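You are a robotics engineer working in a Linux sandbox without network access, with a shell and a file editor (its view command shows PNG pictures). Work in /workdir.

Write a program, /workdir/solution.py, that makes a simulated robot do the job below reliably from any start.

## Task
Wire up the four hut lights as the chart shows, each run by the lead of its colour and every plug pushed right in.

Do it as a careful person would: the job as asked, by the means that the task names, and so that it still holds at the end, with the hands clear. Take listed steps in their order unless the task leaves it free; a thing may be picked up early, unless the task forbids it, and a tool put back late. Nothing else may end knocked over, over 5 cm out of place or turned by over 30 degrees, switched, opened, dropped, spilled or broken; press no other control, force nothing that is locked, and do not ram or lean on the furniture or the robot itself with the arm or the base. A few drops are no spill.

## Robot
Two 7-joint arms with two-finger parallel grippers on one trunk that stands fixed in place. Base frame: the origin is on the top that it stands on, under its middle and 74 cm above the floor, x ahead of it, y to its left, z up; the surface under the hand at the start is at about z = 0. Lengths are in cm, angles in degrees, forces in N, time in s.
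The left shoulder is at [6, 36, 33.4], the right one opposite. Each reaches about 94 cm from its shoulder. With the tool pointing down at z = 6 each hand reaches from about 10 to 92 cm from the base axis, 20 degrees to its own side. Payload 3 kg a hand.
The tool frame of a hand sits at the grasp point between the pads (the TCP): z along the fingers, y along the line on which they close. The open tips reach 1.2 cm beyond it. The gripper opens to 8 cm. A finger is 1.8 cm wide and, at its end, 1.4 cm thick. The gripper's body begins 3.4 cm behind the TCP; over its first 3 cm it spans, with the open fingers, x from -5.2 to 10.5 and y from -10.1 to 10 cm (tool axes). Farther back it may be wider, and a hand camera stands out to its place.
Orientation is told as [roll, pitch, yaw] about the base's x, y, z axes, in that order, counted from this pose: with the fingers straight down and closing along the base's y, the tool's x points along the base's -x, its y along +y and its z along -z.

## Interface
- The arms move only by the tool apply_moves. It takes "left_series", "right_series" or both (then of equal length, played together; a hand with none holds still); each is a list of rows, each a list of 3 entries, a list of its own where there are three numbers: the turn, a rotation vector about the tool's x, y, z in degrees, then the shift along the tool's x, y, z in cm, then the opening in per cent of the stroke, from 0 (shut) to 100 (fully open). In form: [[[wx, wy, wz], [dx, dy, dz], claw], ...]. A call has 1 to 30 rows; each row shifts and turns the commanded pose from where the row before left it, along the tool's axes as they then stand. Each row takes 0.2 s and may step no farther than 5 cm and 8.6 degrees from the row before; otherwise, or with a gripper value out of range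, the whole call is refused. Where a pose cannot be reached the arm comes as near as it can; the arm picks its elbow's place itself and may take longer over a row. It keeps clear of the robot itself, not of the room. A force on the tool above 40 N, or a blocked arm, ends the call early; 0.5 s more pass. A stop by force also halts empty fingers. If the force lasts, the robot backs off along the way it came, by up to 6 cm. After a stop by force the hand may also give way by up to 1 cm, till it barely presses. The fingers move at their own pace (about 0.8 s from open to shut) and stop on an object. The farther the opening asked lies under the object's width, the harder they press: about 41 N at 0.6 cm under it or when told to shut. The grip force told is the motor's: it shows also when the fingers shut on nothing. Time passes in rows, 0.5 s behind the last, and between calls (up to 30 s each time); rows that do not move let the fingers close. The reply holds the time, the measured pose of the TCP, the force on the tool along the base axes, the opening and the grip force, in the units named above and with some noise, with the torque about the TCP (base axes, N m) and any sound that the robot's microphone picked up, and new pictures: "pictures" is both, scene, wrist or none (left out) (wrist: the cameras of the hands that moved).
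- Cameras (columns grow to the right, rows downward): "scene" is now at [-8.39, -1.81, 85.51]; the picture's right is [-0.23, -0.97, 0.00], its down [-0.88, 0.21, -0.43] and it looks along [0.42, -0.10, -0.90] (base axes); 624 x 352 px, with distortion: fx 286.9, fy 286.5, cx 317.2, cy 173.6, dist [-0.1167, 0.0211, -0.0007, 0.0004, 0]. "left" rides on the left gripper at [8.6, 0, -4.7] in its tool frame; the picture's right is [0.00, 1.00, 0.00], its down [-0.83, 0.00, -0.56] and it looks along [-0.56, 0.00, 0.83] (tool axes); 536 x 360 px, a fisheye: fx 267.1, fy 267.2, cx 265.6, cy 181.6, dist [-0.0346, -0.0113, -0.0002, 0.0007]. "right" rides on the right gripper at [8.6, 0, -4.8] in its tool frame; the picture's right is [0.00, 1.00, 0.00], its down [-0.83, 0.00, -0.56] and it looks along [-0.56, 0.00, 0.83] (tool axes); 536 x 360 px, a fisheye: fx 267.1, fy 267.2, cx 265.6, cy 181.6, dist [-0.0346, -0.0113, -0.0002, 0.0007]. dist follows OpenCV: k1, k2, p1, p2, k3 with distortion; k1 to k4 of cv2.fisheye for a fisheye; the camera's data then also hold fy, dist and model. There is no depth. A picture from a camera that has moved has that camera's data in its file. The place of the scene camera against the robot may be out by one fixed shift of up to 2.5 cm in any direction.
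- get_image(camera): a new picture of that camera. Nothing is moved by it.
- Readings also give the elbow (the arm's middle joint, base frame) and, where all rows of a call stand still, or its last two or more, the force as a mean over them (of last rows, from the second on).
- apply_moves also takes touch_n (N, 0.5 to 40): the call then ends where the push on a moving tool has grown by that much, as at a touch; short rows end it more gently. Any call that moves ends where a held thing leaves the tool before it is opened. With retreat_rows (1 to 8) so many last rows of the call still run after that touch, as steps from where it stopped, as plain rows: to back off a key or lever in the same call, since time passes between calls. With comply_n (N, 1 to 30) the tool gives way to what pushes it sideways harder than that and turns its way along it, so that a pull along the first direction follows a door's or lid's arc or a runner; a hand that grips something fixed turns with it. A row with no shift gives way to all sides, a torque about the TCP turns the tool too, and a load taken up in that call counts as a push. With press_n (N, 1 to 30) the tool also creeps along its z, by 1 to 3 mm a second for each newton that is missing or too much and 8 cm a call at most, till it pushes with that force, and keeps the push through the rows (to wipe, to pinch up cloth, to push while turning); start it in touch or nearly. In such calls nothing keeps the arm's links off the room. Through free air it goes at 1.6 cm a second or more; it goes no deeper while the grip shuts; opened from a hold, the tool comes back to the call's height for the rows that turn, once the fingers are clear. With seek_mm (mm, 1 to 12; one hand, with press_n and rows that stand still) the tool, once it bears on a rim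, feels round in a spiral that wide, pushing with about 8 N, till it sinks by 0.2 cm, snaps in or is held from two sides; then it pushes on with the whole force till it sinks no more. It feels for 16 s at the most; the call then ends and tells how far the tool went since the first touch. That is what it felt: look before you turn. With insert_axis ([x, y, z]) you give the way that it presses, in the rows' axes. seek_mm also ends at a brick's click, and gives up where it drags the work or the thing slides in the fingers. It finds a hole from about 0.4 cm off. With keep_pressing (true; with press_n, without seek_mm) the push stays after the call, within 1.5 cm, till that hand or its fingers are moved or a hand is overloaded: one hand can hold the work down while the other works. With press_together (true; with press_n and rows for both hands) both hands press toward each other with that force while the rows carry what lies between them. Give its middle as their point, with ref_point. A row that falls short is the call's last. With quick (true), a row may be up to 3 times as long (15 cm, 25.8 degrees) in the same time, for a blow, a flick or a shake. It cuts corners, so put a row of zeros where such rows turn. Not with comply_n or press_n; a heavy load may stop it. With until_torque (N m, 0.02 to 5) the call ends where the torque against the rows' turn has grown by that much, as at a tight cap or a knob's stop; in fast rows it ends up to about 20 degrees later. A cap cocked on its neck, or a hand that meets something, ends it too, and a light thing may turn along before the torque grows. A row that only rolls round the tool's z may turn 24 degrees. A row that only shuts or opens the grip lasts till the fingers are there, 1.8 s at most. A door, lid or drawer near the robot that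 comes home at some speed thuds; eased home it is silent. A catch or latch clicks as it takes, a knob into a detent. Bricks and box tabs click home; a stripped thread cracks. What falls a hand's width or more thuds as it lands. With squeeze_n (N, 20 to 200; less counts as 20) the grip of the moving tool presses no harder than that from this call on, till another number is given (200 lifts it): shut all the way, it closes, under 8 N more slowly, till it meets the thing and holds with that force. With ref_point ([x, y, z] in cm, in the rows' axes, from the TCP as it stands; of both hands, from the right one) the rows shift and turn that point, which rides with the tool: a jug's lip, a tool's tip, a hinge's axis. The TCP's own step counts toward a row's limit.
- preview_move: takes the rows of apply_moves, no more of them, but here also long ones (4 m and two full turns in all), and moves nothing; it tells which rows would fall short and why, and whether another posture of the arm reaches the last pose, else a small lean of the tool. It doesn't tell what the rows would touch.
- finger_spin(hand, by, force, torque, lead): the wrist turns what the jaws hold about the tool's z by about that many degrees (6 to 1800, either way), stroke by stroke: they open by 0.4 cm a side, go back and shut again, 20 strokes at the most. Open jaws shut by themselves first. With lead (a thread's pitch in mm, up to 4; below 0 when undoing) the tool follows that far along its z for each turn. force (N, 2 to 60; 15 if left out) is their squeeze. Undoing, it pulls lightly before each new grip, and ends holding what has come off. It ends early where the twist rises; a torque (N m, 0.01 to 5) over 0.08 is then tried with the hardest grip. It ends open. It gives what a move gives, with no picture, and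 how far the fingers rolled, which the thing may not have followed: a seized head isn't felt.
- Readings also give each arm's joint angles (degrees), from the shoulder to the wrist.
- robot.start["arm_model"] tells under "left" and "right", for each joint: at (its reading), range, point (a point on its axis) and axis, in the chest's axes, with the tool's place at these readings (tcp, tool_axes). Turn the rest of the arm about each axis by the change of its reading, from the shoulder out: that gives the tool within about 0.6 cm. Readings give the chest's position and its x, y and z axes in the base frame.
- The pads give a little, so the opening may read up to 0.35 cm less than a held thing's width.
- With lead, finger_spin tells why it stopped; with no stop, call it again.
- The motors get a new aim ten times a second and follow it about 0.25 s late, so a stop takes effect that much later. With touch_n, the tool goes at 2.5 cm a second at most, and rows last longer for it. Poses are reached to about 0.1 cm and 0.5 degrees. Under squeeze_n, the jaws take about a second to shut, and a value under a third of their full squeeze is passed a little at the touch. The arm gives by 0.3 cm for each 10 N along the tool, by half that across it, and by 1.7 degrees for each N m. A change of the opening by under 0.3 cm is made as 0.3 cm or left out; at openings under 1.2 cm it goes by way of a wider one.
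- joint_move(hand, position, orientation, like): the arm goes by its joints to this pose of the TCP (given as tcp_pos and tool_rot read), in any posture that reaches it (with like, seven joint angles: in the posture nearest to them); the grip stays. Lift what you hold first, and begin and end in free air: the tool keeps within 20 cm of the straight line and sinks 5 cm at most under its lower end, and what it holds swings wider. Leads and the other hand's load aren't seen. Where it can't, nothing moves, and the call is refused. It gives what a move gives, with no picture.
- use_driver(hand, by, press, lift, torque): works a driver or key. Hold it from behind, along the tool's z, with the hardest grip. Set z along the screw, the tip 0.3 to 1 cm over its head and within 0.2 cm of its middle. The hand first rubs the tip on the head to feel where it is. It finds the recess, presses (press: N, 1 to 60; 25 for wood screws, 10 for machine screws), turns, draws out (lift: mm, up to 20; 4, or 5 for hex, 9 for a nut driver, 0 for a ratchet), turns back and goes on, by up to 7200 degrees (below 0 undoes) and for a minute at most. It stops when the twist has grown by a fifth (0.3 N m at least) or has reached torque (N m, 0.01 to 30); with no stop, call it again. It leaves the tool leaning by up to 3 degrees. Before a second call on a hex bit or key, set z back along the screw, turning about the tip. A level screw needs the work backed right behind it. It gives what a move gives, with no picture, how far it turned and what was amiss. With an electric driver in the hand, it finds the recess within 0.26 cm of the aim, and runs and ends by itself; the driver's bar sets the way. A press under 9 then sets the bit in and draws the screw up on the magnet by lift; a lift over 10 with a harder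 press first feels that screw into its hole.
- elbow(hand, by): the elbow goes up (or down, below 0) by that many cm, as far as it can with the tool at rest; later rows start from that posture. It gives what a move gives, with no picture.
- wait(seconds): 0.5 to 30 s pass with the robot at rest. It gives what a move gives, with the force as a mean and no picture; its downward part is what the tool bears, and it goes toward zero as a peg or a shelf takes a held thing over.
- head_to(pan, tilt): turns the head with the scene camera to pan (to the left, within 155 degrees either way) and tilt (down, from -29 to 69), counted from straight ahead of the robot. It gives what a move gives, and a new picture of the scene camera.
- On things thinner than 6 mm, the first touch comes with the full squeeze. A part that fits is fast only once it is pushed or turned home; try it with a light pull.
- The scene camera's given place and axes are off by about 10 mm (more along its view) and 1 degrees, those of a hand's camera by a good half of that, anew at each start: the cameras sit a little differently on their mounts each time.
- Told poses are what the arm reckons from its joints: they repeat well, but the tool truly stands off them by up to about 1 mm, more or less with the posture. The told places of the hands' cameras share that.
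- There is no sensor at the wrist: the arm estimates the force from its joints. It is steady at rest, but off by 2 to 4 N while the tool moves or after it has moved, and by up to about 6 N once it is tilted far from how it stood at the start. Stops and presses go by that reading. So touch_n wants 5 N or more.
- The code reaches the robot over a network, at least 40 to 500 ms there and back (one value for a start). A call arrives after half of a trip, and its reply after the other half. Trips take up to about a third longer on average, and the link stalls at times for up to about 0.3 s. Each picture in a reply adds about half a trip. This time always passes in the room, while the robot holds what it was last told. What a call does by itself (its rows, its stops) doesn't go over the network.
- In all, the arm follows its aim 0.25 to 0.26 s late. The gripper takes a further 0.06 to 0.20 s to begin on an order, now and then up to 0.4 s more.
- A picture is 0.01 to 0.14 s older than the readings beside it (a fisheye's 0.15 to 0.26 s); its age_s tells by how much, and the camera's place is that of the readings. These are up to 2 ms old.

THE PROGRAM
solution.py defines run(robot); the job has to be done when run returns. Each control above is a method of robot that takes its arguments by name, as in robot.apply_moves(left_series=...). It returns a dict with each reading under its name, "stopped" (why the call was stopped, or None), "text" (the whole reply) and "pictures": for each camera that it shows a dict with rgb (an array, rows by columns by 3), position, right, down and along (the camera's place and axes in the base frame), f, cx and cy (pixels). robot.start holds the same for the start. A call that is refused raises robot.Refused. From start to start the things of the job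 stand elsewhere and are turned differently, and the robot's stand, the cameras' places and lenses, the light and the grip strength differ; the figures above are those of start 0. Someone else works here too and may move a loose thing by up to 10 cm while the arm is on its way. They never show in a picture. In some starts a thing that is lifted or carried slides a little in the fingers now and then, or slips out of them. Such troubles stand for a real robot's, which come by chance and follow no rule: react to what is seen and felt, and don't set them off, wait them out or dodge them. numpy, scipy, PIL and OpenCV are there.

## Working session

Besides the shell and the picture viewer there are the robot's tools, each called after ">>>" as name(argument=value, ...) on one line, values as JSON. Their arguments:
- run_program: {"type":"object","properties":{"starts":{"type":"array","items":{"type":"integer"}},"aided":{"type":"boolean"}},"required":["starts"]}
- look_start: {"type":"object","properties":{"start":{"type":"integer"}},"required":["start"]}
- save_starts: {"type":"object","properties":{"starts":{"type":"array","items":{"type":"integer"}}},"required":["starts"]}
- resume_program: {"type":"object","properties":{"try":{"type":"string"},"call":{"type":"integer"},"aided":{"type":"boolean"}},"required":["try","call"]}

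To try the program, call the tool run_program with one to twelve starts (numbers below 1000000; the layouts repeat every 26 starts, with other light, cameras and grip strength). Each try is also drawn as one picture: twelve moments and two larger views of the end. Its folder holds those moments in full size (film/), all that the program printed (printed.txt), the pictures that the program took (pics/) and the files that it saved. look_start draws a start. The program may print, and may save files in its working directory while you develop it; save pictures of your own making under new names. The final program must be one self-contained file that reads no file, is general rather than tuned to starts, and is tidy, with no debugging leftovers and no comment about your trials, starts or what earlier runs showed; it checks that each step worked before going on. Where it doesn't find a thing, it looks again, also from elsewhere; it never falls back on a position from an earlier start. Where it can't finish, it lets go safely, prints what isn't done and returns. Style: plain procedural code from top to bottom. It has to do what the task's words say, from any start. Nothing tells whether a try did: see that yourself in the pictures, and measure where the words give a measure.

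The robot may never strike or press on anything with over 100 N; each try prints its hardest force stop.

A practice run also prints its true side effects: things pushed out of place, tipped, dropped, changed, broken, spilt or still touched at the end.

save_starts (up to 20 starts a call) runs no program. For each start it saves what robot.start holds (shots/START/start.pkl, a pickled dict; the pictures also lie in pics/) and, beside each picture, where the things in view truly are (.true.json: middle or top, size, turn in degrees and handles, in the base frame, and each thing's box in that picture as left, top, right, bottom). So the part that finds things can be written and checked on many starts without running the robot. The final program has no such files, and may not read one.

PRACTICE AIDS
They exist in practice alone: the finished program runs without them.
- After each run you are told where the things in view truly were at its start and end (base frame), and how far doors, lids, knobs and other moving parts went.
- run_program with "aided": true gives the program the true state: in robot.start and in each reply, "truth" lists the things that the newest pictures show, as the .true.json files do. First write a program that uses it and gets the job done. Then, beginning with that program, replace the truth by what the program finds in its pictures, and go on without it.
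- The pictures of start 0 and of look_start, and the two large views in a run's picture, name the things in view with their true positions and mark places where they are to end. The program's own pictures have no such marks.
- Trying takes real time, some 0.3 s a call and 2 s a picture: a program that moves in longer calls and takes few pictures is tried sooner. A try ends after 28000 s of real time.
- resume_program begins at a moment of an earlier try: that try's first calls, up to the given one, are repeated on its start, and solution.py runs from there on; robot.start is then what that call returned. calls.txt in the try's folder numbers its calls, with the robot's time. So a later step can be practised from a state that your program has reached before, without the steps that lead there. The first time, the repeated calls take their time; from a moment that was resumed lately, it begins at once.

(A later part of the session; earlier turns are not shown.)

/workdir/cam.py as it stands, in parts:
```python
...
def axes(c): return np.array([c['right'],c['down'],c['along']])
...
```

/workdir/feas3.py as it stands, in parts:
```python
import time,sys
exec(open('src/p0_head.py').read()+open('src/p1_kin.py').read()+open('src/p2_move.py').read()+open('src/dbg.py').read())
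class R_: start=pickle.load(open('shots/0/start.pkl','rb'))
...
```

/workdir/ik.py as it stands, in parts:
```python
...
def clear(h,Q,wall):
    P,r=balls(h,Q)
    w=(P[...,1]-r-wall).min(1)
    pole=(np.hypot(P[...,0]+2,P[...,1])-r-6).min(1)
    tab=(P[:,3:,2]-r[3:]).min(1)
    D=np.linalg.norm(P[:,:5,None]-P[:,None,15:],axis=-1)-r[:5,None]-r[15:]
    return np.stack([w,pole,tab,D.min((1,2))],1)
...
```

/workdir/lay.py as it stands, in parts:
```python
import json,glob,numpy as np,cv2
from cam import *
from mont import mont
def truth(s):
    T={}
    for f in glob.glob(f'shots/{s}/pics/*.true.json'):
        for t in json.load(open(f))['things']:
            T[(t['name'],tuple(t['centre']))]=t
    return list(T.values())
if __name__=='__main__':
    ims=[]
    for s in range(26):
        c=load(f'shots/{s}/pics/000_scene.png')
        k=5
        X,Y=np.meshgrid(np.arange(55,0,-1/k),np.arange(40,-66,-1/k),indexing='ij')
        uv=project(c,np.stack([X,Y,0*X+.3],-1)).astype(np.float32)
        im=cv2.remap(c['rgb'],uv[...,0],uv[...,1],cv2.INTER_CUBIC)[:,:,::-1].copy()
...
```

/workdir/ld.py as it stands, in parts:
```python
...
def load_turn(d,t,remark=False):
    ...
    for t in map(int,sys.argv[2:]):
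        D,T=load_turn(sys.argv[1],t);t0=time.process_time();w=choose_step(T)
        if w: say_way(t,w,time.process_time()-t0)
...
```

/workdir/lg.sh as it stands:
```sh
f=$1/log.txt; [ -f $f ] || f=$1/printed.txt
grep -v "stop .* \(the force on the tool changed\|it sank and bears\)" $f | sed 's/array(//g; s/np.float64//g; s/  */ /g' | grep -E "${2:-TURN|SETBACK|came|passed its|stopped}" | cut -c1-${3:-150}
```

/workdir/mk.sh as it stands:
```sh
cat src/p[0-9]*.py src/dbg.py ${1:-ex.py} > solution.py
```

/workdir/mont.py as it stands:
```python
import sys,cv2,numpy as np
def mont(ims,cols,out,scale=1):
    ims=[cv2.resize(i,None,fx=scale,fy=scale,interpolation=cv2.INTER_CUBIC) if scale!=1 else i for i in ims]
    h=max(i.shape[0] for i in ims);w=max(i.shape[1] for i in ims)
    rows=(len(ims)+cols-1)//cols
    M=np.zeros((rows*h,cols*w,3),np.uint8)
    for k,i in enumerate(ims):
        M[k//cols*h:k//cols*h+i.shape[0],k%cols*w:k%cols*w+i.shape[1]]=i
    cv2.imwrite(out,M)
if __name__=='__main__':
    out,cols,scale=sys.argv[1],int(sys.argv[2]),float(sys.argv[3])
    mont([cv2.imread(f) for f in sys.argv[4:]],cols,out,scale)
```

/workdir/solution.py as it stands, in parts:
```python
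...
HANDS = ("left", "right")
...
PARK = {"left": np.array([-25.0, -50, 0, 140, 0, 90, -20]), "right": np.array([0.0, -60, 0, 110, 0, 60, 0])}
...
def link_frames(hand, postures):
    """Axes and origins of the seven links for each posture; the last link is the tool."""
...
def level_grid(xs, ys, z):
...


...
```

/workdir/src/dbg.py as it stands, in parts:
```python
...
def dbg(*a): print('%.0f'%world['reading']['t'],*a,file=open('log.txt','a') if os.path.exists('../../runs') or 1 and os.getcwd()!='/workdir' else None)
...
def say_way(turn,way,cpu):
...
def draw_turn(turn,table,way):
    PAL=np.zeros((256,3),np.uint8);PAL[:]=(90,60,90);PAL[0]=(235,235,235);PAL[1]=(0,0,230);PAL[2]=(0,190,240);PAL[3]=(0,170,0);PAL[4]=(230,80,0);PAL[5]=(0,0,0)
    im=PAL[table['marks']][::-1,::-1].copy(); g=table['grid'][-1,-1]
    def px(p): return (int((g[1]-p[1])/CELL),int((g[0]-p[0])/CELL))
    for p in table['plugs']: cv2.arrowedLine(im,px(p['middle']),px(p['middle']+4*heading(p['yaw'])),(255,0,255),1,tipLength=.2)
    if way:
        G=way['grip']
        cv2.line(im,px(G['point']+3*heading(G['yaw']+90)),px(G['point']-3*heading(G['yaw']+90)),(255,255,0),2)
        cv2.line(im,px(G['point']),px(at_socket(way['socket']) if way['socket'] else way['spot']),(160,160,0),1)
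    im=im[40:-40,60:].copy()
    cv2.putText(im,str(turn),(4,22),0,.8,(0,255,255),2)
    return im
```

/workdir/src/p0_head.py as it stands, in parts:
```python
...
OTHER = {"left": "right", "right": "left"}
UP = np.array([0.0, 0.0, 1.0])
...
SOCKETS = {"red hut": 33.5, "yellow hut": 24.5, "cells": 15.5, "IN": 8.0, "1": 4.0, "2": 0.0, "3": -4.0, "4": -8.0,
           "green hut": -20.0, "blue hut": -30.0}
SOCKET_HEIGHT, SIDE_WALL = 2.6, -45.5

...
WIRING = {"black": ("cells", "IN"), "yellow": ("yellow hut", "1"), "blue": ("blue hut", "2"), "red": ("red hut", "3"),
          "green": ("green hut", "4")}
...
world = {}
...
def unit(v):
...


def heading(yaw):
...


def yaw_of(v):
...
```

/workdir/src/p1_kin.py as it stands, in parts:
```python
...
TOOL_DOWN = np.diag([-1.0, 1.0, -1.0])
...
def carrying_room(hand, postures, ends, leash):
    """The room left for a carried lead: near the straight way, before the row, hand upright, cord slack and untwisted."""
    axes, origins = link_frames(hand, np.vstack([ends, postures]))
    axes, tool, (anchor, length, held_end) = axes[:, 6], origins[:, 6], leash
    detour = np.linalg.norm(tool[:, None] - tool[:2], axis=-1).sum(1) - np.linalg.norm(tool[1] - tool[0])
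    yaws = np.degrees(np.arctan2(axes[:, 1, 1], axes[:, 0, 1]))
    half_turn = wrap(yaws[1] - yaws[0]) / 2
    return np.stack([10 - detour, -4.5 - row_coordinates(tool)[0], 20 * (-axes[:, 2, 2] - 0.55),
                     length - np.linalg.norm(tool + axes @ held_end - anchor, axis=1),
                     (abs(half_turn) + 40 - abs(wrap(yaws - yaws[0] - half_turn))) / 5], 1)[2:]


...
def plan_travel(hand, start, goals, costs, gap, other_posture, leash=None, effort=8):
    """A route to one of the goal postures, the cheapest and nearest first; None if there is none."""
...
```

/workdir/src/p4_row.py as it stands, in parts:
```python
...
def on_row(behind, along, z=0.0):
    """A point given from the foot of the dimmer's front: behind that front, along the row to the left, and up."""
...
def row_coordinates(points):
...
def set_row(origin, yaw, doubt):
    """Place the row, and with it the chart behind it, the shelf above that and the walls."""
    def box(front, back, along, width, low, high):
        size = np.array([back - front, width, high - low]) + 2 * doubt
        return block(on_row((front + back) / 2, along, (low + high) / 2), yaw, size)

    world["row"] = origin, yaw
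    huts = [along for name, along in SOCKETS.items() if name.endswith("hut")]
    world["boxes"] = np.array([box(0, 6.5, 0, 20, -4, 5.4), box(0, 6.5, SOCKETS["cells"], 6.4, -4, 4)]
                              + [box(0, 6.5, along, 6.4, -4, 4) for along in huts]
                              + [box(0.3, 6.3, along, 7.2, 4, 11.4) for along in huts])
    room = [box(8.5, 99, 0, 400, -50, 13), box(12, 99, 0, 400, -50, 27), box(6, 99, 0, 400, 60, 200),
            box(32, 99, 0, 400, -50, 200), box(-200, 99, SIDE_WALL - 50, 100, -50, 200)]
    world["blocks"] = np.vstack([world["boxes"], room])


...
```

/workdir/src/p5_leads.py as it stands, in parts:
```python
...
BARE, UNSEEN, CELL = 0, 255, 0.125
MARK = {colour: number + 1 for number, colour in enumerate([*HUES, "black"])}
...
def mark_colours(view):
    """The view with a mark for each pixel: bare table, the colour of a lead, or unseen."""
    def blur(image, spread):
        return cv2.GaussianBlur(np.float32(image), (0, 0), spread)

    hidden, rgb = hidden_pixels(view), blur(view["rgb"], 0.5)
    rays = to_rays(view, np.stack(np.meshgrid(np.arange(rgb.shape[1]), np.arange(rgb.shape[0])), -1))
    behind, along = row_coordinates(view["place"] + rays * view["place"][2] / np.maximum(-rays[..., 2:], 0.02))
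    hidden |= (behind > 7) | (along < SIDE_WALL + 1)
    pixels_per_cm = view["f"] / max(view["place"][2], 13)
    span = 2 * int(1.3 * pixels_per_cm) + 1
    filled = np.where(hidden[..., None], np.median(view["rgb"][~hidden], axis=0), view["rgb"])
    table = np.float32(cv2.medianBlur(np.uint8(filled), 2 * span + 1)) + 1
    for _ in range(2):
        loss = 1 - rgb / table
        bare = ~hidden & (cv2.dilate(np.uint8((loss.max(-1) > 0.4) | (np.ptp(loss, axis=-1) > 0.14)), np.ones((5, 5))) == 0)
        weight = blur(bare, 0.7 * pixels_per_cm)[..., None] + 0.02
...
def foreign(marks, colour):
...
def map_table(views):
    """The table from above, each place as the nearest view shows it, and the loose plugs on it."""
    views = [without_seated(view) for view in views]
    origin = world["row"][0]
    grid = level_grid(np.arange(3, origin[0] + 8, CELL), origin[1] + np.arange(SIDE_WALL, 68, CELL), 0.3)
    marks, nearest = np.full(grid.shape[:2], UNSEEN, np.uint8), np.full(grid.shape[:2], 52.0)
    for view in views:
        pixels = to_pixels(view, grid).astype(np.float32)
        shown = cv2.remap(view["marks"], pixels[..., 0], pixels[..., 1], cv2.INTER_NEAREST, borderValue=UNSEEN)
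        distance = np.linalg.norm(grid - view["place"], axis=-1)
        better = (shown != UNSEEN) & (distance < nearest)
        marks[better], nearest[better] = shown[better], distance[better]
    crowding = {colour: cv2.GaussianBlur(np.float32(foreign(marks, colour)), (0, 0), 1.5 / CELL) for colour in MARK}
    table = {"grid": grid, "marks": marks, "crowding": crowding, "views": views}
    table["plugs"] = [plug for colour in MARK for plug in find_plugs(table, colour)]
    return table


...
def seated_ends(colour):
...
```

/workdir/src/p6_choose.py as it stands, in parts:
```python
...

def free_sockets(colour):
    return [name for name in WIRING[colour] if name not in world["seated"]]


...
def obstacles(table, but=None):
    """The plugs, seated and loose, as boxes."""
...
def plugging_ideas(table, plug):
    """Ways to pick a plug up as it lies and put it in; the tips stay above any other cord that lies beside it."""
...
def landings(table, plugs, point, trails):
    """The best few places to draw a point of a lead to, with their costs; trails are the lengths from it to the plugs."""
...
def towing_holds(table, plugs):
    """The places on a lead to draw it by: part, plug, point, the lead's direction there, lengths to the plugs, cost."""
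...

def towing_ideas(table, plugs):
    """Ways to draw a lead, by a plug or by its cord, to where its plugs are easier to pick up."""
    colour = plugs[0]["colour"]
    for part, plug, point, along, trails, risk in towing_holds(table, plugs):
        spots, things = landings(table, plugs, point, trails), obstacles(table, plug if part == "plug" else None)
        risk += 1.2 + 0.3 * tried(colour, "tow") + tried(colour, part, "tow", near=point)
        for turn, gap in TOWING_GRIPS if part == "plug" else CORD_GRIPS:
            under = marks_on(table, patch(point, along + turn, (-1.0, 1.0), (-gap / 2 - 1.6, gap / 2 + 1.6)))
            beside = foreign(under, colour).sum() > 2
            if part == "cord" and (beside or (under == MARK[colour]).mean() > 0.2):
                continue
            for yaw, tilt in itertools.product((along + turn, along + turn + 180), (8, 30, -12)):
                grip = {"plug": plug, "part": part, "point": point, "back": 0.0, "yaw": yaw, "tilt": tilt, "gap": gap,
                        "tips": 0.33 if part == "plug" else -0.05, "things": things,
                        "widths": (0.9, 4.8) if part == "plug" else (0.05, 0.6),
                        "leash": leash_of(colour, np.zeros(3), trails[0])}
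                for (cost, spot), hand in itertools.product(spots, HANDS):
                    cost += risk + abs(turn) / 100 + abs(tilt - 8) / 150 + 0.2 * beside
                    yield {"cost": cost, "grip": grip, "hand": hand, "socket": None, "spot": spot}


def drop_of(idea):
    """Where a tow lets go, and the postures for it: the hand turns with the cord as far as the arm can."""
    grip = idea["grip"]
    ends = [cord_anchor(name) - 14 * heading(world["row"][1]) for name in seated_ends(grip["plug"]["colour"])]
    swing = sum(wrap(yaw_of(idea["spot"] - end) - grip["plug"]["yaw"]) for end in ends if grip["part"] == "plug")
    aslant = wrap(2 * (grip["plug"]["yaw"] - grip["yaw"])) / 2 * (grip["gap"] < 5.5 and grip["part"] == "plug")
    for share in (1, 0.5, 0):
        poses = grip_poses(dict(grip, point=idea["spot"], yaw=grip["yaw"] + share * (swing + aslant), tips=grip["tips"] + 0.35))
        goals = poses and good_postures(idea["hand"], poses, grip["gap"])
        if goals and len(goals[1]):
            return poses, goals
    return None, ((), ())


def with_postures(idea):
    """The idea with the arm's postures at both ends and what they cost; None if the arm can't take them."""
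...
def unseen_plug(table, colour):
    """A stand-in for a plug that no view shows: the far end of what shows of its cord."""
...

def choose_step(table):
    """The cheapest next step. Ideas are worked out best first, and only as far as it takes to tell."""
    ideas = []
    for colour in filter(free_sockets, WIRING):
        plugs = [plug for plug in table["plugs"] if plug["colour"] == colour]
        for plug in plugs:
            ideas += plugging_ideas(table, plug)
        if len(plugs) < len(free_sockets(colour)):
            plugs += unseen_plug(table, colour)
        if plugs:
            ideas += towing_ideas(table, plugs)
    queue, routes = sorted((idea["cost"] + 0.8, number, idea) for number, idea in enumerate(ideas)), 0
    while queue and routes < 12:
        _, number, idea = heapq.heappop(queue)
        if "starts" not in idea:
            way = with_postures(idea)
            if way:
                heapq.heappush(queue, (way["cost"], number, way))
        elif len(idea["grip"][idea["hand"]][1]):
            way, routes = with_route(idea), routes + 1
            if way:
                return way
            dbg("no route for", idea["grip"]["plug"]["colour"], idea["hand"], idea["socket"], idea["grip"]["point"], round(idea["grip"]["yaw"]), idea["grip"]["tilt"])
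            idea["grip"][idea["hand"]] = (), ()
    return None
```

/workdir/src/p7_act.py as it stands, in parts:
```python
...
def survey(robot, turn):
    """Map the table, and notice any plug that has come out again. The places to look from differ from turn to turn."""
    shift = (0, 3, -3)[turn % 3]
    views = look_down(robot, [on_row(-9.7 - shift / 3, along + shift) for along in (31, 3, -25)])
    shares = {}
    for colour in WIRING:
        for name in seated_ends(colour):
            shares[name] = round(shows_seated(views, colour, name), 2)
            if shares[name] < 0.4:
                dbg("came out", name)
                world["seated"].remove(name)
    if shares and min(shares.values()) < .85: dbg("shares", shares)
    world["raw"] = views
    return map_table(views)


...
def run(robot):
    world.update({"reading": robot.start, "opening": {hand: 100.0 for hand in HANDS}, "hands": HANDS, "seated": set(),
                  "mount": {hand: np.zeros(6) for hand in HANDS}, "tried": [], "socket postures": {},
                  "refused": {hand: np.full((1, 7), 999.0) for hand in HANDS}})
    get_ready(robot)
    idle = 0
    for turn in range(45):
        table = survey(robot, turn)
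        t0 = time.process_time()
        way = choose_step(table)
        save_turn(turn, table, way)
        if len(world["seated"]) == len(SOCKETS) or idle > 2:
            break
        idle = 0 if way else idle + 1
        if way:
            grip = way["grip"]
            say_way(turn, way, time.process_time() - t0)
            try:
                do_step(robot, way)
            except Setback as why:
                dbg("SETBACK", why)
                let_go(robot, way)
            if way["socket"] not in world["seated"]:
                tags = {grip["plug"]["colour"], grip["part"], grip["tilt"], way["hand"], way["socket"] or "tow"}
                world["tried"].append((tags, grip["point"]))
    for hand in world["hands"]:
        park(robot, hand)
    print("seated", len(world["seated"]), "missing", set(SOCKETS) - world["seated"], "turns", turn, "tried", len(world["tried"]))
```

View /workdir/v/a.png

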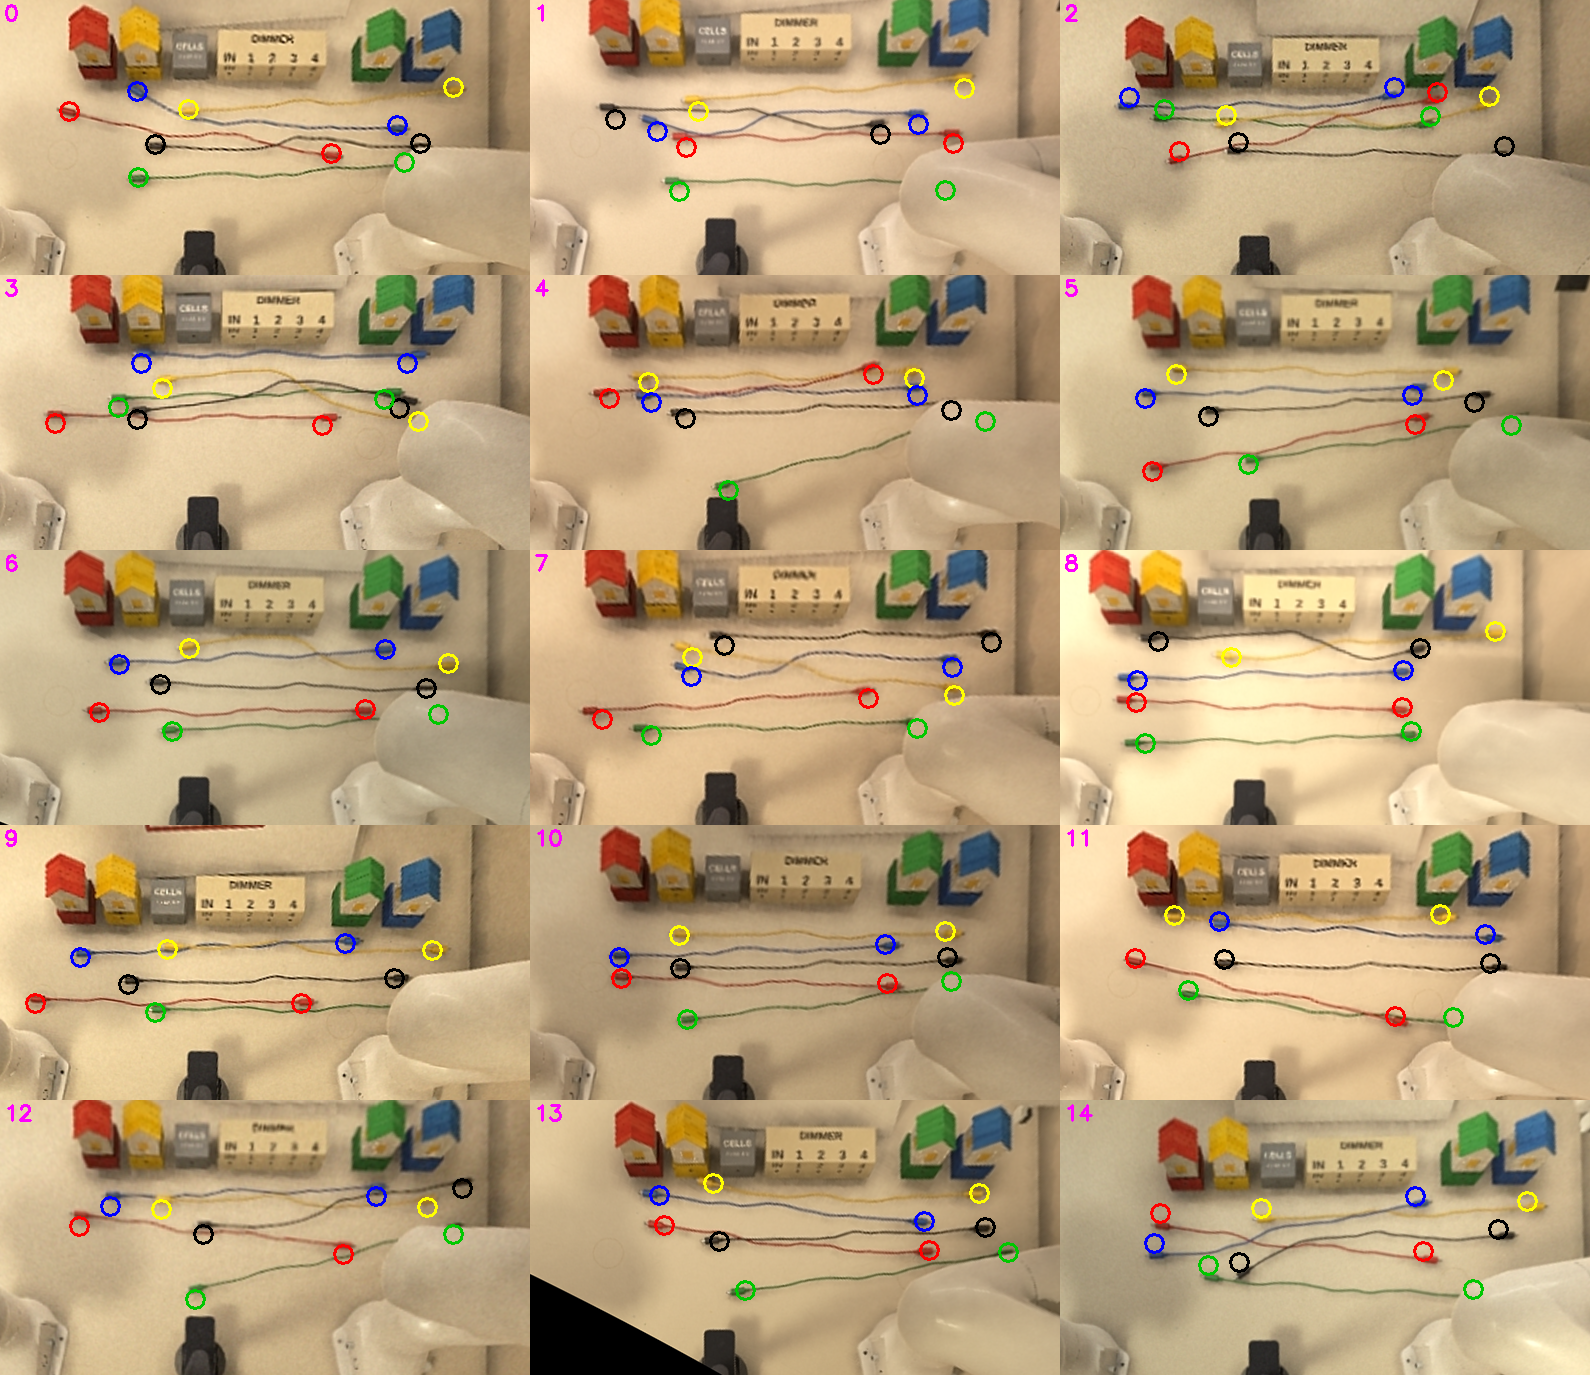

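```bash
cd /workdir; sh lg.sh runs/015_start11 "TURN|SETBACK" 140 | head -30; head -c 1500 fake.py; echo; head -c 1800 dry.py; sh mk.sh; python - <<'E'
exec(open('/workdir/solution.py').read())
for h in HANDS:
    a,o=link_frames(h,PARK[h]); print(h,o[0,[3,4,6]],a[0,6][:,2])
E
```

```text
82 TURN 0 blue [35.7 8.1] 90 right tow plug [35.7 8.1] to [23.4 19.5] turn -60 tilt 30 tips 0.33 cost -0.19 cpu 1.8
110 SETBACK it did not come up
128 TURN 1 blue [36.8 9. ] 47 right tow cord [31. 1.9] to [17.4 13.5] turn 15 tilt 8 tips -0.05 cost -2.49 cpu 1.0
170 TURN 2 yellow [37.3 17.2] 94 left tow plug [37.3 17.2] to [29.4 16.5] turn -90 tilt 30 tips 0.33 cost 0.22 cpu 1.1
226 TURN 3 red [27.9 24.7] 62 left red hut turn 20 tilt 30 tips 0.12 cost 1.12 cpu 1.6
285 TURN 4 red [ 17.5 -25.6] -103 left tow plug [ 17.5 -25.6] to [ 23.5 -19.5] turn 0 tilt 30 tips 0.33 cost 0.20 cpu 0.9
330 TURN 5 green [20.5 14.8] 59 right tow plug [20.5 14.8] to [29.4 37.5] turn -180 tilt -12 tips 0.33 cost 0.10 cpu 1.2
390 TURN 6 black [28. 7.1] 84 right cells turn 0 tilt 12 tips 0.33 cost 1.27 cpu 1.3
441 TURN 7 blue [ 30.6 -27.8] -66 left tow plug [ 30.6 -27.8] to [ 29.5 -37.5] turn 0 tilt 8 tips 0.33 cost 0.82 cpu 1.6
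496 TURN 8 yellow [ 37.4 -35.8] -88 left tow cord [ 35.4 -18.6] to [17.5 -7.5] turn -106 tilt -12 tips -0.05 cost 1.58 cpu 4.1
545 TURN 9 black [ 27.5 -42.6] -91 left IN turn 20 tilt 12 tips 0.12 cost 1.29 cpu 0.9
596 TURN 10 yellow [ 29.5 -15.9] -21 left 1 turn 0 tilt 12 tips 0.33 cost 1.01 cpu 0.8
661 TURN 11 yellow [31. 16.2] 102 left yellow hut turn -40 tilt 30 tips 0.33 cost 1.83 cpu 0.7
719 TURN 12 red [ 23.3 -19.6] -76 left 3 turn 0 tilt 12 tips 0.33 cost 1.20 cpu 0.6
765 TURN 13 green [ 18.2 -14.3] -106 left tow plug [ 18.2 -14.3] to [ 23.5 -19.5] turn 0 tilt 8 tips 0.33 cost 1.96 cpu 0.6
804 TURN 14 green [ 23.5 -19.4] -98 left green hut turn 0 tilt 30 tips 0.33 cost 2.26 cpu 0.5
852 TURN 15 green [23.6 12.4] 83 right 4 turn 0 tilt 12 tips 0.33 cost 1.43 cpu 0.8
909 TURN 16 blue [24.3 10.5] 105 right 2 turn 0 tilt 12 tips 0.33 cost 1.99 cpu 0.2
958 TURN 17 blue [ 30.4 -39.9] -59 left blue hut turn 0 tilt 30 tips 0.12 cost 2.34 cpu 0.4
"""Kinematic stand-in for the robot, for dry runs of the planner."""
import pickle,numpy as np
from scipy.spatial.transform import Rotation
class Fake:
    class Refused(Exception): pass
    def __init__(s,n,G):
        s.start=pickle.load(open(f'/workdir/shots/{n}/start.pkl','rb'));s.r=dict(s.start);s.G=G;s.n=0
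    def set(s,h,q):
        a,o=s.G['link_frames'](h,q);s.r=dict(s.r)
        s.r[h+'_joint angles']=np.round(q,1).tolist();s.r[h+'_tcp_pos']=o[0,6].round(2).tolist();s.r[h+'_tool_rot']=Rotation.from_matrix(a[0,6]@s.G["TOOL_DOWN"]).as_euler("xyz",degrees=True).round(1).tolist()
    def joint_move(s,hand,position,orientation,like):
        s.r['t']+=abs(np.array(like)-s.r[hand+'_joint angles']).max()/60+.7;s.set(hand,np.array(like));s.n+=1;return s.r
    def apply_moves(s,**k):
        for h in ('left','right'):
            if h+'_series' in k:
                p,R=s.G['tool_pose'](h)
                for w,d,g in k[h+'_series']:
                    p=p+R@d;R=R@Rotation.from_rotvec(w,degrees=True).as_matrix()
                    q=s.G['postures_for'](h,p,R,.5)
                    if len(q): s.set(h,q[np.linalg.norm(q-s.r[h+'_joint angles'],axis=1).argmin()])
                s.r[h+'_finger_gap']=g*.08
        return s.r
    def wait(s,seconds): return s.r
    def head_to(s,**k): return s.r
    def get_image(s,camera): return s.r

import sys,os
from fake import Fake
G={};exec(open('solution.py').read(),G)
os.chdir('/tmp')
for n in sys.argv[1:]:
    r=Fake(int(n),G);G['run'](r);print('moves',r.n,r.r['t'])
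left [[-11.13  28.01  60.03]
 [ 23.67  44.24  68.28]
 [ 31.64  47.96  47.58]] [ 0.  0. -1.]
right [[-17.24 -36.    56.34]
 [  6.87 -36.    87.35]
 [ 29.33 -36.    88.54]] [ 0.94  0.   -0.34]
```

```bash
cd /workdir; python mont.py v/a.png 2 1.0 runs/015_start{0,2,6,11}/turn00.png; python - <<'E'
from lay import *
for s in range(26):
    T=truth(s); out=[]
    for c in ('yellow','blue','black','red','green'):
        P=sorted({tuple(np.round(t['centre'][:2],0)) for t in T if t['name']==c+' plug'},key=lambda p:-p[1])
        out.append(c[:3]+' '+' '.join('%2d,%3d'%p for p in P))
    print('%2d'%s,' | '.join(out))
E
```

```text
 0 yel 33,  2 38,-51 | blu 37, 13 30,-40 | bla 26,  9 26,-44 | red 33, 26 24,-26 | gre 20, 12 23,-41
 1 yel 33,  6 37,-47 | blu 29, 15 30,-38 | bla 31, 23 28,-30 | red 26,  9 26,-45 | gre 17, 10 17,-43
 2 yel 32,  7 36,-46 | blu 36, 26 38,-27 | bla 26,  4 26,-49 | red 25, 16 37,-36 | gre 33, 19 32,-34
 3 yel 32,  8 26,-44 | blu 37, 12 37,-41 | bla 26, 12 28,-40 | red 25, 29 25,-24 | gre 29, 16 30,-37
 4 yel 34, 16 34,-37 | blu 30, 16 31,-38 | bla 26,  9 28,-44 | red 30, 24 35,-29 | gre 12,  0 26,-51
 5 yel 35, 17 34,-37 | blu 30, 23 31,-30 | bla 27, 10 30,-43 | red 16, 22 25,-31 | gre 17,  2 25,-50
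 6 yel 35,  2 32,-50 | blu 32, 16 35,-37 | bla 28,  8 27,-45 | red 22, 20 23,-33 | gre 19,  6 22,-48
 7 yel 34,  8 26,-45 | blu 30,  8 32,-44 | bla 36,  1 37,-52 | red 21, 26 25,-28 | gre 18, 16 19,-37
 8 yel 34,  6 39,-47 | blu 29, 24 31,-29 | bla 37, 20 35,-32 | red 25, 25 24,-28 | gre 16, 23 19,-30
 9 yel 30,  7 30,-46 | blu 28, 24 31,-29 | bla 23, 14 24,-39 | red 19, 33 19,-20 | gre 18,  9
10 yel 33, 10 34,-43 | blu 29, 22 31,-31 | bla 26, 10 29,-43 | red 24, 22 23,-32 | gre 16,  8 24,-44
11 yel 37, 17 37,-36 | blu 36,  8 33,-45 | bla 28,  7 27,-46 | red 28, 25 17,-27 | gre 22, 14 16,-39
12 yel 33,  8 34,-45 | blu 34, 18 36,-35 | bla 28, -1 37,-52 | red 30, 24 24,-29 | gre 15,  1 28,-51
13 yel 38,  3 36,-50 | blu 36, 14 31,-39 | bla 27,  2 30,-51 | red 30, 13 25,-40 | gre 17, -3 24,-56
14 yel 33,  0 35,-53 | blu 26, 21 36,-31 | bla 23,  4 29,-48 | red 32, 20 25,-33 | gre 22, 10 17,-43
15 yel 32, 10 33,-43 | blu 37, 28 36,-25 | bla 12,  0 30,-48 | red 29, 12 33,-40 | gre 16, 13 16,-40
16 yel 36, 11 37,-42 | blu 31, 11 25,-42 | bla 27,  7 30,-45 | red 27, 25 18,-27 | gre 19, -1 30,-53
17 yel 32,  9 37,-43 | blu 34, 22 30,-30 | bla 28,  4 29,-49 | red 29, 26 36,-26 | gre 29, 18 35,-34
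18 yel 32,  9 29,-44 | blu 31, 16 30,-38 | bla 36,  2 34,-51 | red 29, 28 36,-24 | gre 20,  2 22,-51
19 yel 35,  9 37,-44 | blu 30, 25 30,-28 | bla 27, 10 26,-44 | red 17, 23 24,-29 | gre 23, 14 18,-39
20 yel 28,  7 37,-45 | blu 37, 12 30,-40 | bla 26,  7 25,-46 | red 36, 20 21,-31 | gre 21,  4 19,-49
21 yel 35,  5 37,-48 | blu 28, 14 35,-39 | bla 28, -4 26,-57 | red 25,  5 18,-48 | gre 20, -5 19,-58
22 yel 34, -4 41,-56 | blu 33, 20 32,-33 | bla 37, 14 37,-39 | red 29, 18 29,-35 | gre 18,  8 23,-45
23 yel 34,  4 32,-49 | blu 32, 24 29,-29 | bla 28, 11 27,-43 | red 26, 24 24,-29 | gre 13,  7 23,-45
24 yel 35,  7 27,-45 | blu 30, 23 33,-29 | bla 36, 17 36,-37 | red 35, 25 20,-26 | gre 21, 14 26,-39
25 yel 27, 16 28,-37 | blu 32, 27 24,-24 | bla 21, 14 22,-40 | red 23, 28 31,-22 | gre 14, 22 17,-32
```

View /workdir/v/a.png

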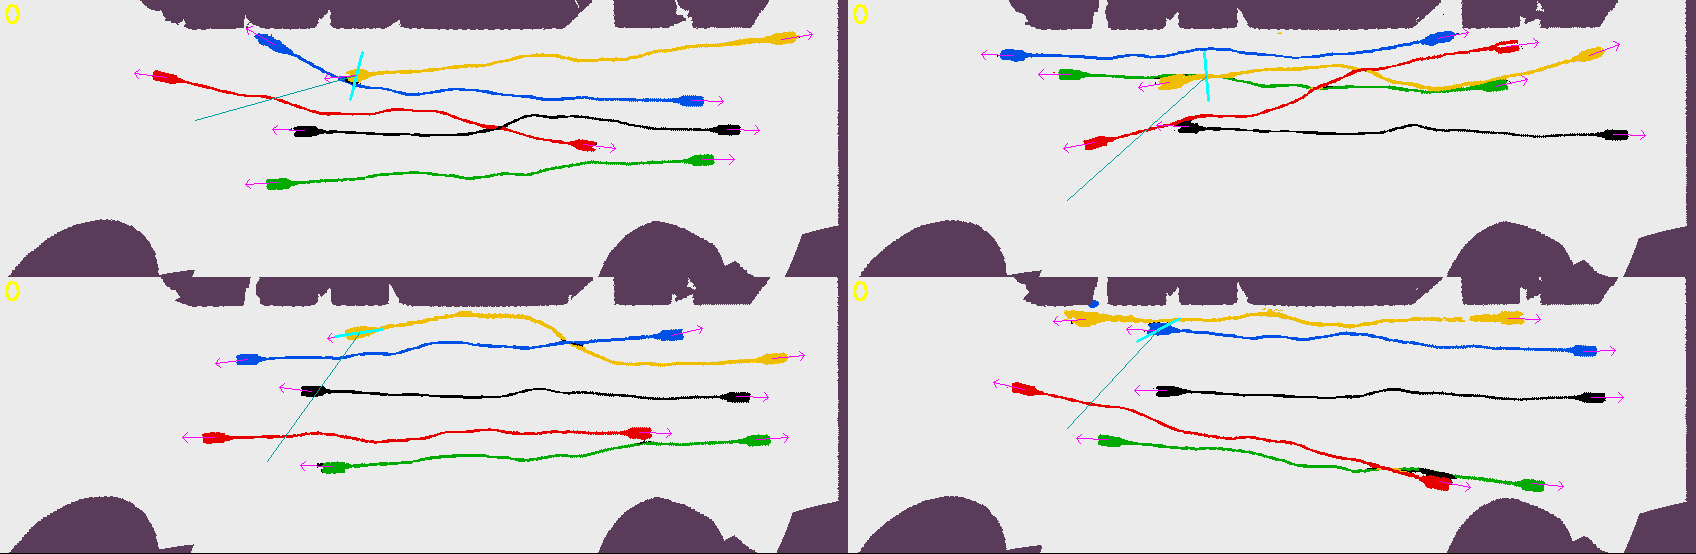

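```bash
cd /workdir; cp -r src src_015; python - <<'E'
import re
def sub(f,a,b,n=1):
    s=open(f).read(); assert s.count(a)>=1,(f,a); open(f,'w').write(s.replace(a,b) if n==0 else s.replace(a,b,n))
sub('src/p0_head.py','SOCKET_HEIGHT, SIDE_WALL = 2.6, -45.5','SOCKET_HEIGHT, SIDE_WALL, ROW_END = 2.6, -45.5, 37.0')
sub('src/p4_row.py','''    room = [box(8.5, 99, 0, 400, -50, 13), box(12, 99, 0, 400, -50, 27), box(6, 99, 0, 400, 60, 200),
            box(32, 99, 0, 400, -50, 200), box(-200, 99, SIDE_WALL - 50, 100, -50, 200)]''',
'''    room = [box(8.5, 99, ROW_END - 50, 100, -50, 13), box(12, 99, ROW_END - 50, 100, -50, 27),
            box(6, 99, 0, 400, 60, 200), box(32, 99, 0, 400, -50, 200), box(-200, 99, SIDE_WALL - 50, 100, -50, 200)]''')
sub('src/p1_kin.py','''    return np.stack([10 - detour, -4.5 - row_coordinates(tool)[0], 20 * (-axes[:, 2, 2] - 0.55),''',
'''    behind, along = row_coordinates(tool)
    return np.stack([10 - detour, np.maximum(along - ROW_END - 4, 0) - 4.5 - behind, 20 * (-axes[:, 2, 2] - 0.55),''')
sub('src/p5_leads.py','hidden |= (behind > 7) | (along < SIDE_WALL + 1)','hidden |= (behind > np.where(along > ROW_END + 2, 16, 7)) | (along < SIDE_WALL + 1)')
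sub('src/p5_leads.py','np.arange(3, origin[0] + 8, CELL), origin[1] + np.arange(SIDE_WALL, 68, CELL)','np.arange(3, origin[0] + 14, CELL), origin[1] + np.arange(SIDE_WALL, 78, CELL)')
sub('src/p6_choose.py','''def free_sockets(colour):''','''# The leads are wired from right to left. All but the first wait left of the row, side by side in lanes and with
# their near plugs in a staircase: these are the lanes, and how far along the row their far plugs lie.
ORDER = sorted(WIRING, key=lambda colour: max(SOCKETS[name] for name in WIRING[colour]))
LANES, DEPTHS = (-18.5, -3.5, 3.5, 10.5), (92, 99, 105, 111)


def free_sockets(colour):''')
sub('src/p6_choose.py','''def towing_ideas(table, plugs):
    """Ways to draw a lead, by a plug or by its cord, to where its plugs are easier to pick up."""
    colour = plugs[0]["colour"]
    for part, plug, point, along, trails, risk in towing_holds(table, plugs):
        spots, things = landings(table, plugs, point, trails), obstacles(table, plug if part == "plug" else None)
''','''def towing_ideas(table, plugs, berth=None):
    """Ways to draw a lead, by a plug or by its cord, to its berth or else to where its plugs are easier to pick up."""
    colour = plugs[0]["colour"]
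    for part, plug, point, along, trails, risk in towing_holds(table, plugs):
        if berth is None:
            spots = landings(table, plugs, point, trails)
        elif plug is max(plugs, key=lambda plug: plug["middle"][1]) and min(trails) < 20:
            spots = [(min(trails) / 20, berth - min(trails) * heading(world["row"][1] + 90) + point[2] * UP)]
        else:
            continue
        things = obstacles(table, plug if part == "plug" else None)
''')
sub('src/p6_choose.py','''"socket": None, "spot": spot}''','''"socket": None, "spot": spot, "far": berth is not None}''')
sub('src/p6_choose.py','''    swing = sum(''','''    ends += [grip["point"]] * idea["far"]
    swing = sum(''')
sub('src/p6_choose.py','''def choose_step(table):
    """The cheapest next step. Ideas are worked out best first, and only as far as it takes to tell."""
    ideas = []
    for colour in filter(free_sockets, WIRING):
        plugs = [plug for plug in table["plugs"] if plug["colour"] == colour]
        for plug in plugs:
            ideas += plugging_ideas(table, plug)
        if len(plugs) < len(free_sockets(colour)):
            plugs += unseen_plug(table, colour)
        if plugs:
            ideas += towing_ideas(table, plugs)
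    queue, routes = sorted((idea["cost"] + 0.8, number, idea) for number, idea in enumerate(ideas)), 0
    while queue and routes < 12:
        _, number, idea = heapq.heappop(queue)
        if "starts" not in idea:
            way = with_postures(idea)
            if way:
                heapq.heappush(queue, (way["cost"], number, way))
''','''def share_out_berths(table):
    """Where each waiting lead's far plug is to lie: in lanes that keep the order in which the leads lie now."""
    def depth(colour):
        behind, along = row_coordinates(table["grid"][table["marks"] == MARK[colour]])
        return np.median(np.r_[behind[along > 5], -15])

    lanes = ORDER[1:2] + sorted(ORDER[2:], key=depth)
    return {colour: on_row(LANES[lanes.index(colour)], along) for colour, along in zip(ORDER[1:], DEPTHS)}


def in_the_way(table, colour):
    """Whether a lead lies before the row, or has at least not been drawn away from it."""
    plugs = [plug for plug in table["plugs"] if plug["colour"] == colour]
    alongs = [row_coordinates(plug["middle"])[1] for plug in plugs]
    return bool(plugs) and (min(alongs) < ROW_END - 4 or (max(alongs) < 55 and all(plug["yaw"] > 0 for plug in plugs)))


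def tasks(table):
    """What there is to do, as (extra cost, colour, berth): finish a lead, clear the table, then begin the next one."""
    begun = [colour for colour in ORDER if len(seated_ends(colour)) == 1]
    loose = [colour for colour in ORDER if not seated_ends(colour)]
    astray = [colour for colour in loose[1:] if in_the_way(table, colour)]
    for colour in begun:
        yield 0.0, colour, None
    for colour in astray:
        berth = world["berths"][colour]
        yield 8.0 * bool(begun) + (LANES[-1] - row_coordinates(berth)[0]) / 20, colour, berth
    for place, colour in enumerate(loose):
        wait = min(place, 1) * (6.0 if loose[0] in ORDER[:2] else 2.0)
        yield 8.0 * bool(begun) + 9.0 * bool(astray) + wait * (colour not in astray), colour, None


def ideas_for(table, colour, berth):
    plugs = [plug for plug in table["plugs"] if plug["colour"] == colour]
    ideas = [idea for plug in plugs if berth is None for idea in plugging_ideas(table, plug)]
    if len(plugs) < len(free_sockets(colour)):
        plugs += unseen_plug(table, colour)
    return ideas + (list(towing_ideas(table, plugs, berth)) if plugs else [])


def choose_step(table):
    """The cheapest next step. Ideas are worked out best first, and only as far as it takes to tell."""
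    numbers, routes = itertools.count(), 0
    queue = sorted((extra - 3, next(numbers), {"task": task, "extra": extra}) for extra, *task in tasks(table))
    while queue and routes < 12:
        _, number, idea = heapq.heappop(queue)
        if "task" in idea:
            for new in ideas_for(table, *idea["task"]):
                new["cost"] += idea["extra"]
                heapq.heappush(queue, (new["cost"] + 0.8, next(numbers), new))
        elif "starts" not in idea:
            way = with_postures(idea)
            if way:
                heapq.heappush(queue, (way["cost"], number, way))
''')
sub('src/p7_act.py','for along in (31, 3, -25)]','for along in (53, 27, 1, -25)]')
sub('src/p7_act.py','''        t0 = time.process_time()
''','''        world.setdefault("berths", share_out_berths(table))
        t0 = time.process_time()
''')
sub('src/dbg.py','im=im[40:-40,60:].copy()','im=im[20:-50].copy()')
sub('ld.py',"D,T=load_turn(sys.argv[1],t);","D,T=load_turn(sys.argv[1],t);world.setdefault('berths',share_out_berths(T));")
E
sh mk.sh
cat > syn.py <<'E'
"""Synthetic tables from the true plug places: checks that every layout has parking grips and routes."""
import sys
from lay import truth
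exec(open('/workdir/solution.py').read())
def syn_table(leads):
    origin=world['row'][0]
    grid=level_grid(np.arange(3,origin[0]+14,CELL),origin[1]+np.arange(SIDE_WALL,78,CELL),0.3)
    marks=np.zeros(grid.shape[:2],np.uint8);plugs=[]
    px=lambda p:tuple(int(v) for v in ((p-grid[0,0])[:2]/CELL)[::-1])
    for c,(a,b) in leads.items():
        cv2.line(marks,px(a),px(b),MARK[c],3)
        for p,q in((a,b),(b,a)):
            d=unit(p-q);cv2.line(marks,px(p+.7*d),px(p-1.2*d),MARK[c],10)
            if p[1]<grid[-1,-1,1]: plugs.append(dict(colour=c,middle=p,yaw=yaw_of(d),fit=1,covered=0,view=None,tail=.25))
    crowding={c:cv2.GaussianBlur(np.float32(foreign(marks,c)),(0,0),1.5/CELL) for c in MARK}
    return dict(grid=grid,marks=marks,crowding=crowding,plugs=plugs,views=[])
def setq(h,q):
    a,o=link_frames(h,q);r=world['reading'];r[h+'_joint angles']=q;r[h+'_tcp_pos']=o[0,6];r[h+'_finger_gap']=2.4
    r[h+'_tool_rot']=Rotation.from_matrix(a[0,6]@TOOL_DOWN).as_euler('xyz',degrees=True)
def start(s):
    T=truth(s);leads={}
    for c in WIRING:
        P=sorted({tuple(t['centre']) for t in T if t['name']==c+' plug'},key=lambda p:-p[1])
        if len(P)<2: P.append((P[0][0],P[0][1]-53,.7))
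        leads[c]=[np.array([*P[0][:2],.7]),np.array([*P[-1][:2],.7])]
    world.clear();world.update({"refused":{h:np.full((1,7),999.) for h in HANDS},"socket postures":{},"seated":set(),"tried":[],"reading":{"t":0},"hands":HANDS})
    set_row(np.array([35.5 if s in(9,25) else 39.5,-13.55+5*(s in(8,19,25))-5*(s in(14,21)),0]),0,0)
    for h in HANDS:setq(h,PARK[h])
    return leads
if __name__=='__main__':
  for s in map(int,sys.argv[1:]):
    leads=start(s);print('start',s)
    for turn in range(6):
        T=syn_table(leads);world.setdefault('berths',share_out_berths(T));t0=time.process_time();w=choose_step(T)
        if not w: print('none');break
        say_way(turn,w,time.process_time()-t0)
        if not w.get('far'): break
        h=w['hand'];G=w['grip'];c=G['plug']['colour']
        route=plan_travel(h,w['start'],*w['goals'],1.4,PARK[OTHER[h]],G['leash'])
        qs=np.vstack([np.linspace(a,b,8) for a,b in zip([w['start']]+route,route)])
        path=link_frames(h,qs)[1][:,6];m=leads[c][1].copy()
        for p in path*[1,1,0]+[0,0,.7]:
            m+=unit(p-m)*max(np.linalg.norm(p-m)-(52 if G['part']=='plug' else 42),0)
        leads[c]=[m+52*unit(p-m),m]
        print('      rest',m[:2].round(),'path',' '.join('%d,%d,%d'%tuple(p) for p in path[np.linspace(0,len(path)-1,7).astype(int)]),len(route))
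E
time python syn.py 0 2 6 11
```

```text
start 0
0 no route for yellow left None [33.1  2.4  0.7] 275 -12
0 no route for yellow left None [33.1  2.4  0.7] 95 8
0 no route for yellow left None [33.1  2.4  0.7] 75 8
0 no route for yellow left None [33.1  2.4  0.7] 255 -12
0 no route for black left None [26.1  8.9  0.7] 90 8
0 no route for black left None [26.1  8.9  0.7] 270 8
0 no route for black left None [26.1  8.9  0.7] 270 -12
0 no route for black left None [26.1  8.9  0.7] 90 30
0 no route for black left None [26.1  8.9  0.7] 270 30
0 no route for yellow left None [33.1  2.4  0.7] 365 8
0 no route for black left None [26.1  8.9  0.7] 110 8
0 TURN 0 yellow [33.1  2.4] 95 left tow plug [33.1  2.4] to [50.  91.4] turn 160 tilt 8 tips 0.33 cost 2.90 cpu 32.1
      rest [49. 40.] path 33,3,6 32,4,12 30,20,18 35,29,16 49,43,17 57,81,14 50,92,6 6
0 no route for black left None [26.1  8.9  0.7] 90 8
0 no route for black left None [26.1  8.9  0.7] 270 8
0 no route for black left None [26.1  8.9  0.7] 270 -12
0 no route for black left None [26.1  8.9  0.7] 90 30
0 no route for black left None [26.1  8.9  0.7] 270 30
0 no route for black left None [26.1  8.9  0.7] 110 8
0 no route for black left None [26.1  8.9  0.7] 70 8
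0 no route for black left None [26.1  8.9  0.7] 90 -12
0 no route for black left None [26.1  8.9  0.7] 250 8
0 no route for black left None [26.1  8.9  0.7] 290 8
0 no route for black left None [26.1  8.9  0.7] 290 -12
0 TURN 1 black [26.1  8.9] 90 left tow plug [26.1  8.9] to [36.  85.4] turn 160 tilt -12 tips 0.33 cost 2.70 cpu 28.3
      rest [37. 32.] path 25,7,6 30,11,10 33,16,11 33,23,12 34,27,11 39,35,11 35,84,6 4
0 TURN 2 red [32.7 26.2] 81 left tow plug [32.7 26.2] to [43.  97.4] turn -160 tilt 8 tips 0.33 cost 3.25 cpu 0.6
      rest [44. 46.] path 32,27,6 37,30,6 43,36,6 46,40,7 55,58,8 55,77,9 43,98,6 2
0 TURN 3 blue [36.8 12.6] 82 left tow plug [36.8 12.6] to [21.  78.4] turn -90 tilt 30 tips 0.33 cost 4.51 cpu 1.8
      rest [32. 28.] path 33,13,6 30,19,5 29,22,6 28,25,6 36,35,6 41,52,7 17,77,6 4
0 TURN 4 green [19.6 12.3] 93 right tow plug [19.6 12.3] to [25.5 22.4] turn 0 tilt 8 tips 0.33 cost 1.74 cpu 3.8
start 2
0 no route for yellow left None [32.   6.7  0.7] 54 8
0 no route for yellow left None [32.   6.7  0.7] 254 -12
0 TURN 0 red [24.7 16.1] 103 left tow plug [24.7 16.1] to [43.  97.4] turn -180 tilt -12 tips 0.33 cost 2.67 cpu 5.5
      rest [46. 44.] path 24,14,6 30,13,10 33,24,11 36,30,12 50,46,11 46,91,6 42,96,6 5
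0 no route for yellow left None [32.   6.7  0.7] 54 8
0 no route for yellow left None [32.   6.7  0.7] 254 -12
0 no route for black left None [26.5  4.4  0.7] 89 8
0 no route for black left None [26.5  4.4  0.7] 269 8
0 TURN 1 yellow [32.   6.7] 94 left tow plug [32.   6.7] to [50.  91.4] turn 140 tilt -12 tips 0.33 cost 2.48 cpu 10.3
      rest [46. 38.] path 31,5,6 33,11,12 34,23,15 34,29,14 37,33,10 43,38,6 49,90,6 5
0 no route for black left None [26.5  4.4  0.7] 89 8
0 no route for black left None [26.5  4.4  0.7] 269 8
0 TURN 2 black [26.5  4.4] 89 left tow plug [26.5  4.4] to [36.  85.4] turn -180 tilt -12 tips 0.33 cost 2.55 cpu 5.9
      rest [37. 32.] path 26,3,6 30,7,10 33,15,12 33,26,12 37,31,9 43,41,6 35,84,6 4
0 TURN 3 blue [35.5 26.2] 92 left tow plug [35.5 26.2] to [21.  78.4] turn -180 tilt 30 tips 0.33 cost 3.53 cpu 0.2
      rest [35. 32.] path 35,29,6 38,36,5 41,45,6 39,55,5 35,68,6 29,74,5 20,81,6 3
0 TURN 4 green [33.1 19.1] 89 right tow cord [32.7  6.7] to [17.5 13.4] turn 151 tilt -12 tips -0.05 cost 0.87 cpu 2.4
start 6
0 no route for black left None [28.2  8.   0.7] 269 -12
0 no route for black left None [28.2  8.   0.7] 89 30
0 no route for black left None [28.2  8.   0.7] 89 8
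0 no route for black left None [28.2  8.   0.7] 269 8
0 no route for black left None [28.2  8.   0.7] 69 8
0 no route for black left None [28.2  8.   0.7] 249 -12
0 no route for black left None [28.2  8.   0.7] 69 30
0 no route for black left None [28.2  8.   0.7] 289 8
0 TURN 0 black [28.2  8. ] 89 left tow plug [28.2  8. ] to [43.  85.4] turn -40 tilt 8 tips 0.33 cost 2.61 cpu 20.4
      rest [39. 33.] path 27,7,6 30,8,9 33,13,11 33,24,13 35,31,9 40,41,7 42,84,6 4
0 no route for red left None [22.5 20.2  0.7] 91 30
0 no route for yellow left None [35.4  2.2  0.7] 356 8
0 no route for yellow left None [35.4  2.2  0.7] 176 -12
0 no route for red left None [22.5 20.2  0.7] 111 30
0 no route for red left None [22.5 20.2  0.7] 71 30
0 no route for red left None [22.5 20.2  0.7] 131 30
0 TURN 1 red [22.5 20.2] 91 left tow plug [22.5 20.2] to [36.  97.4] turn 0 tilt 8 tips 0.33 cost 3.45 cpu 16.3
      rest [39. 45.] path 22,19,6 29,26,6 33,30,7 36,33,7 44,44,7 49,69,6 35,96,6 5
0 no route for yellow left None [35.4  2.2  0.7] 356 8
0 no route for yellow left None [35.4  2.2  0.7] 176 -12
0 no route for yellow left None [35.4  2.2  0.7] 356 30
0 no route for blue left None [32.1 16.1  0.7] 53 30
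0 TURN 2 blue [32.1 16.1] 93 left tow plug [32.1 16.1] to [21.  78.4] turn -120 tilt 8 tips 0.33 cost 4.35 cpu 7.6
      rest [34. 29.] path 31,16,6 31,19,6 31,23,6 32,26,6 34,29,6 40,52,7 20,79,6 3
0 no route for yellow left None [35.4  2.2  0.7] 356 8
0 no route for yellow left None [35.4  2.2  0.7] 176 -12
0 no route for yellow left None [35.04 -2.94  0.  ] 294 8
0 no route for yellow left None [35.4  2.2  0.7] 356 30
0 no route for yellow left None [34.97 -4.19  0.  ] 316 8
0 no route for yellow left None [34.89 -5.31  0.  ] 316 8
0 no route for yellow left None [35.04 -2.94  0.  ] 314 8
0 no route for yellow left None [34.97 -4.19  0.  ] 136 -12
0 no route for yellow left None [35.04 -2.94  0.  ] 114 -12
0 no route for yellow left None [34.89 -5.31  0.  ] 136 -12
0 no route for yellow left None [34.97 -4.19  0.  ] 116 -12
0 no route for yellow left None [34.82 -6.56  0.  ] 134 -12
none
start 11
0 no route for black left None [28.1  7.1  0.7] 269 -12
0 no route for black left None [28.1  7.1  0.7] 89 30
0 no route for black left None [28.1  7.1  0.7] 89 8
0 no route for black left None [28.1  7.1  0.7] 269 8
0 no route for black left None [28.1  7.1  0.7] 289 30
0 no route for black left None [28.1  7.1  0.7] 289 8
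0 no route for black left None [28.1  7.1  0.7] 269 30
0 no route for black left None [28.1  7.1  0.7] 89 -12
0 no route for black left None [28.1  7.1  0.7] 309 8
0 no route for black left None [28.1  7.1  0.7] 69 8
0 no route for black left None [28.1  7.1  0.7] 109 8
0 no route for black left None [28.1  7.1  0.7] 109 -12
none
real	3m19.672s
user	3m13.641s
sys	0m5.273s
```

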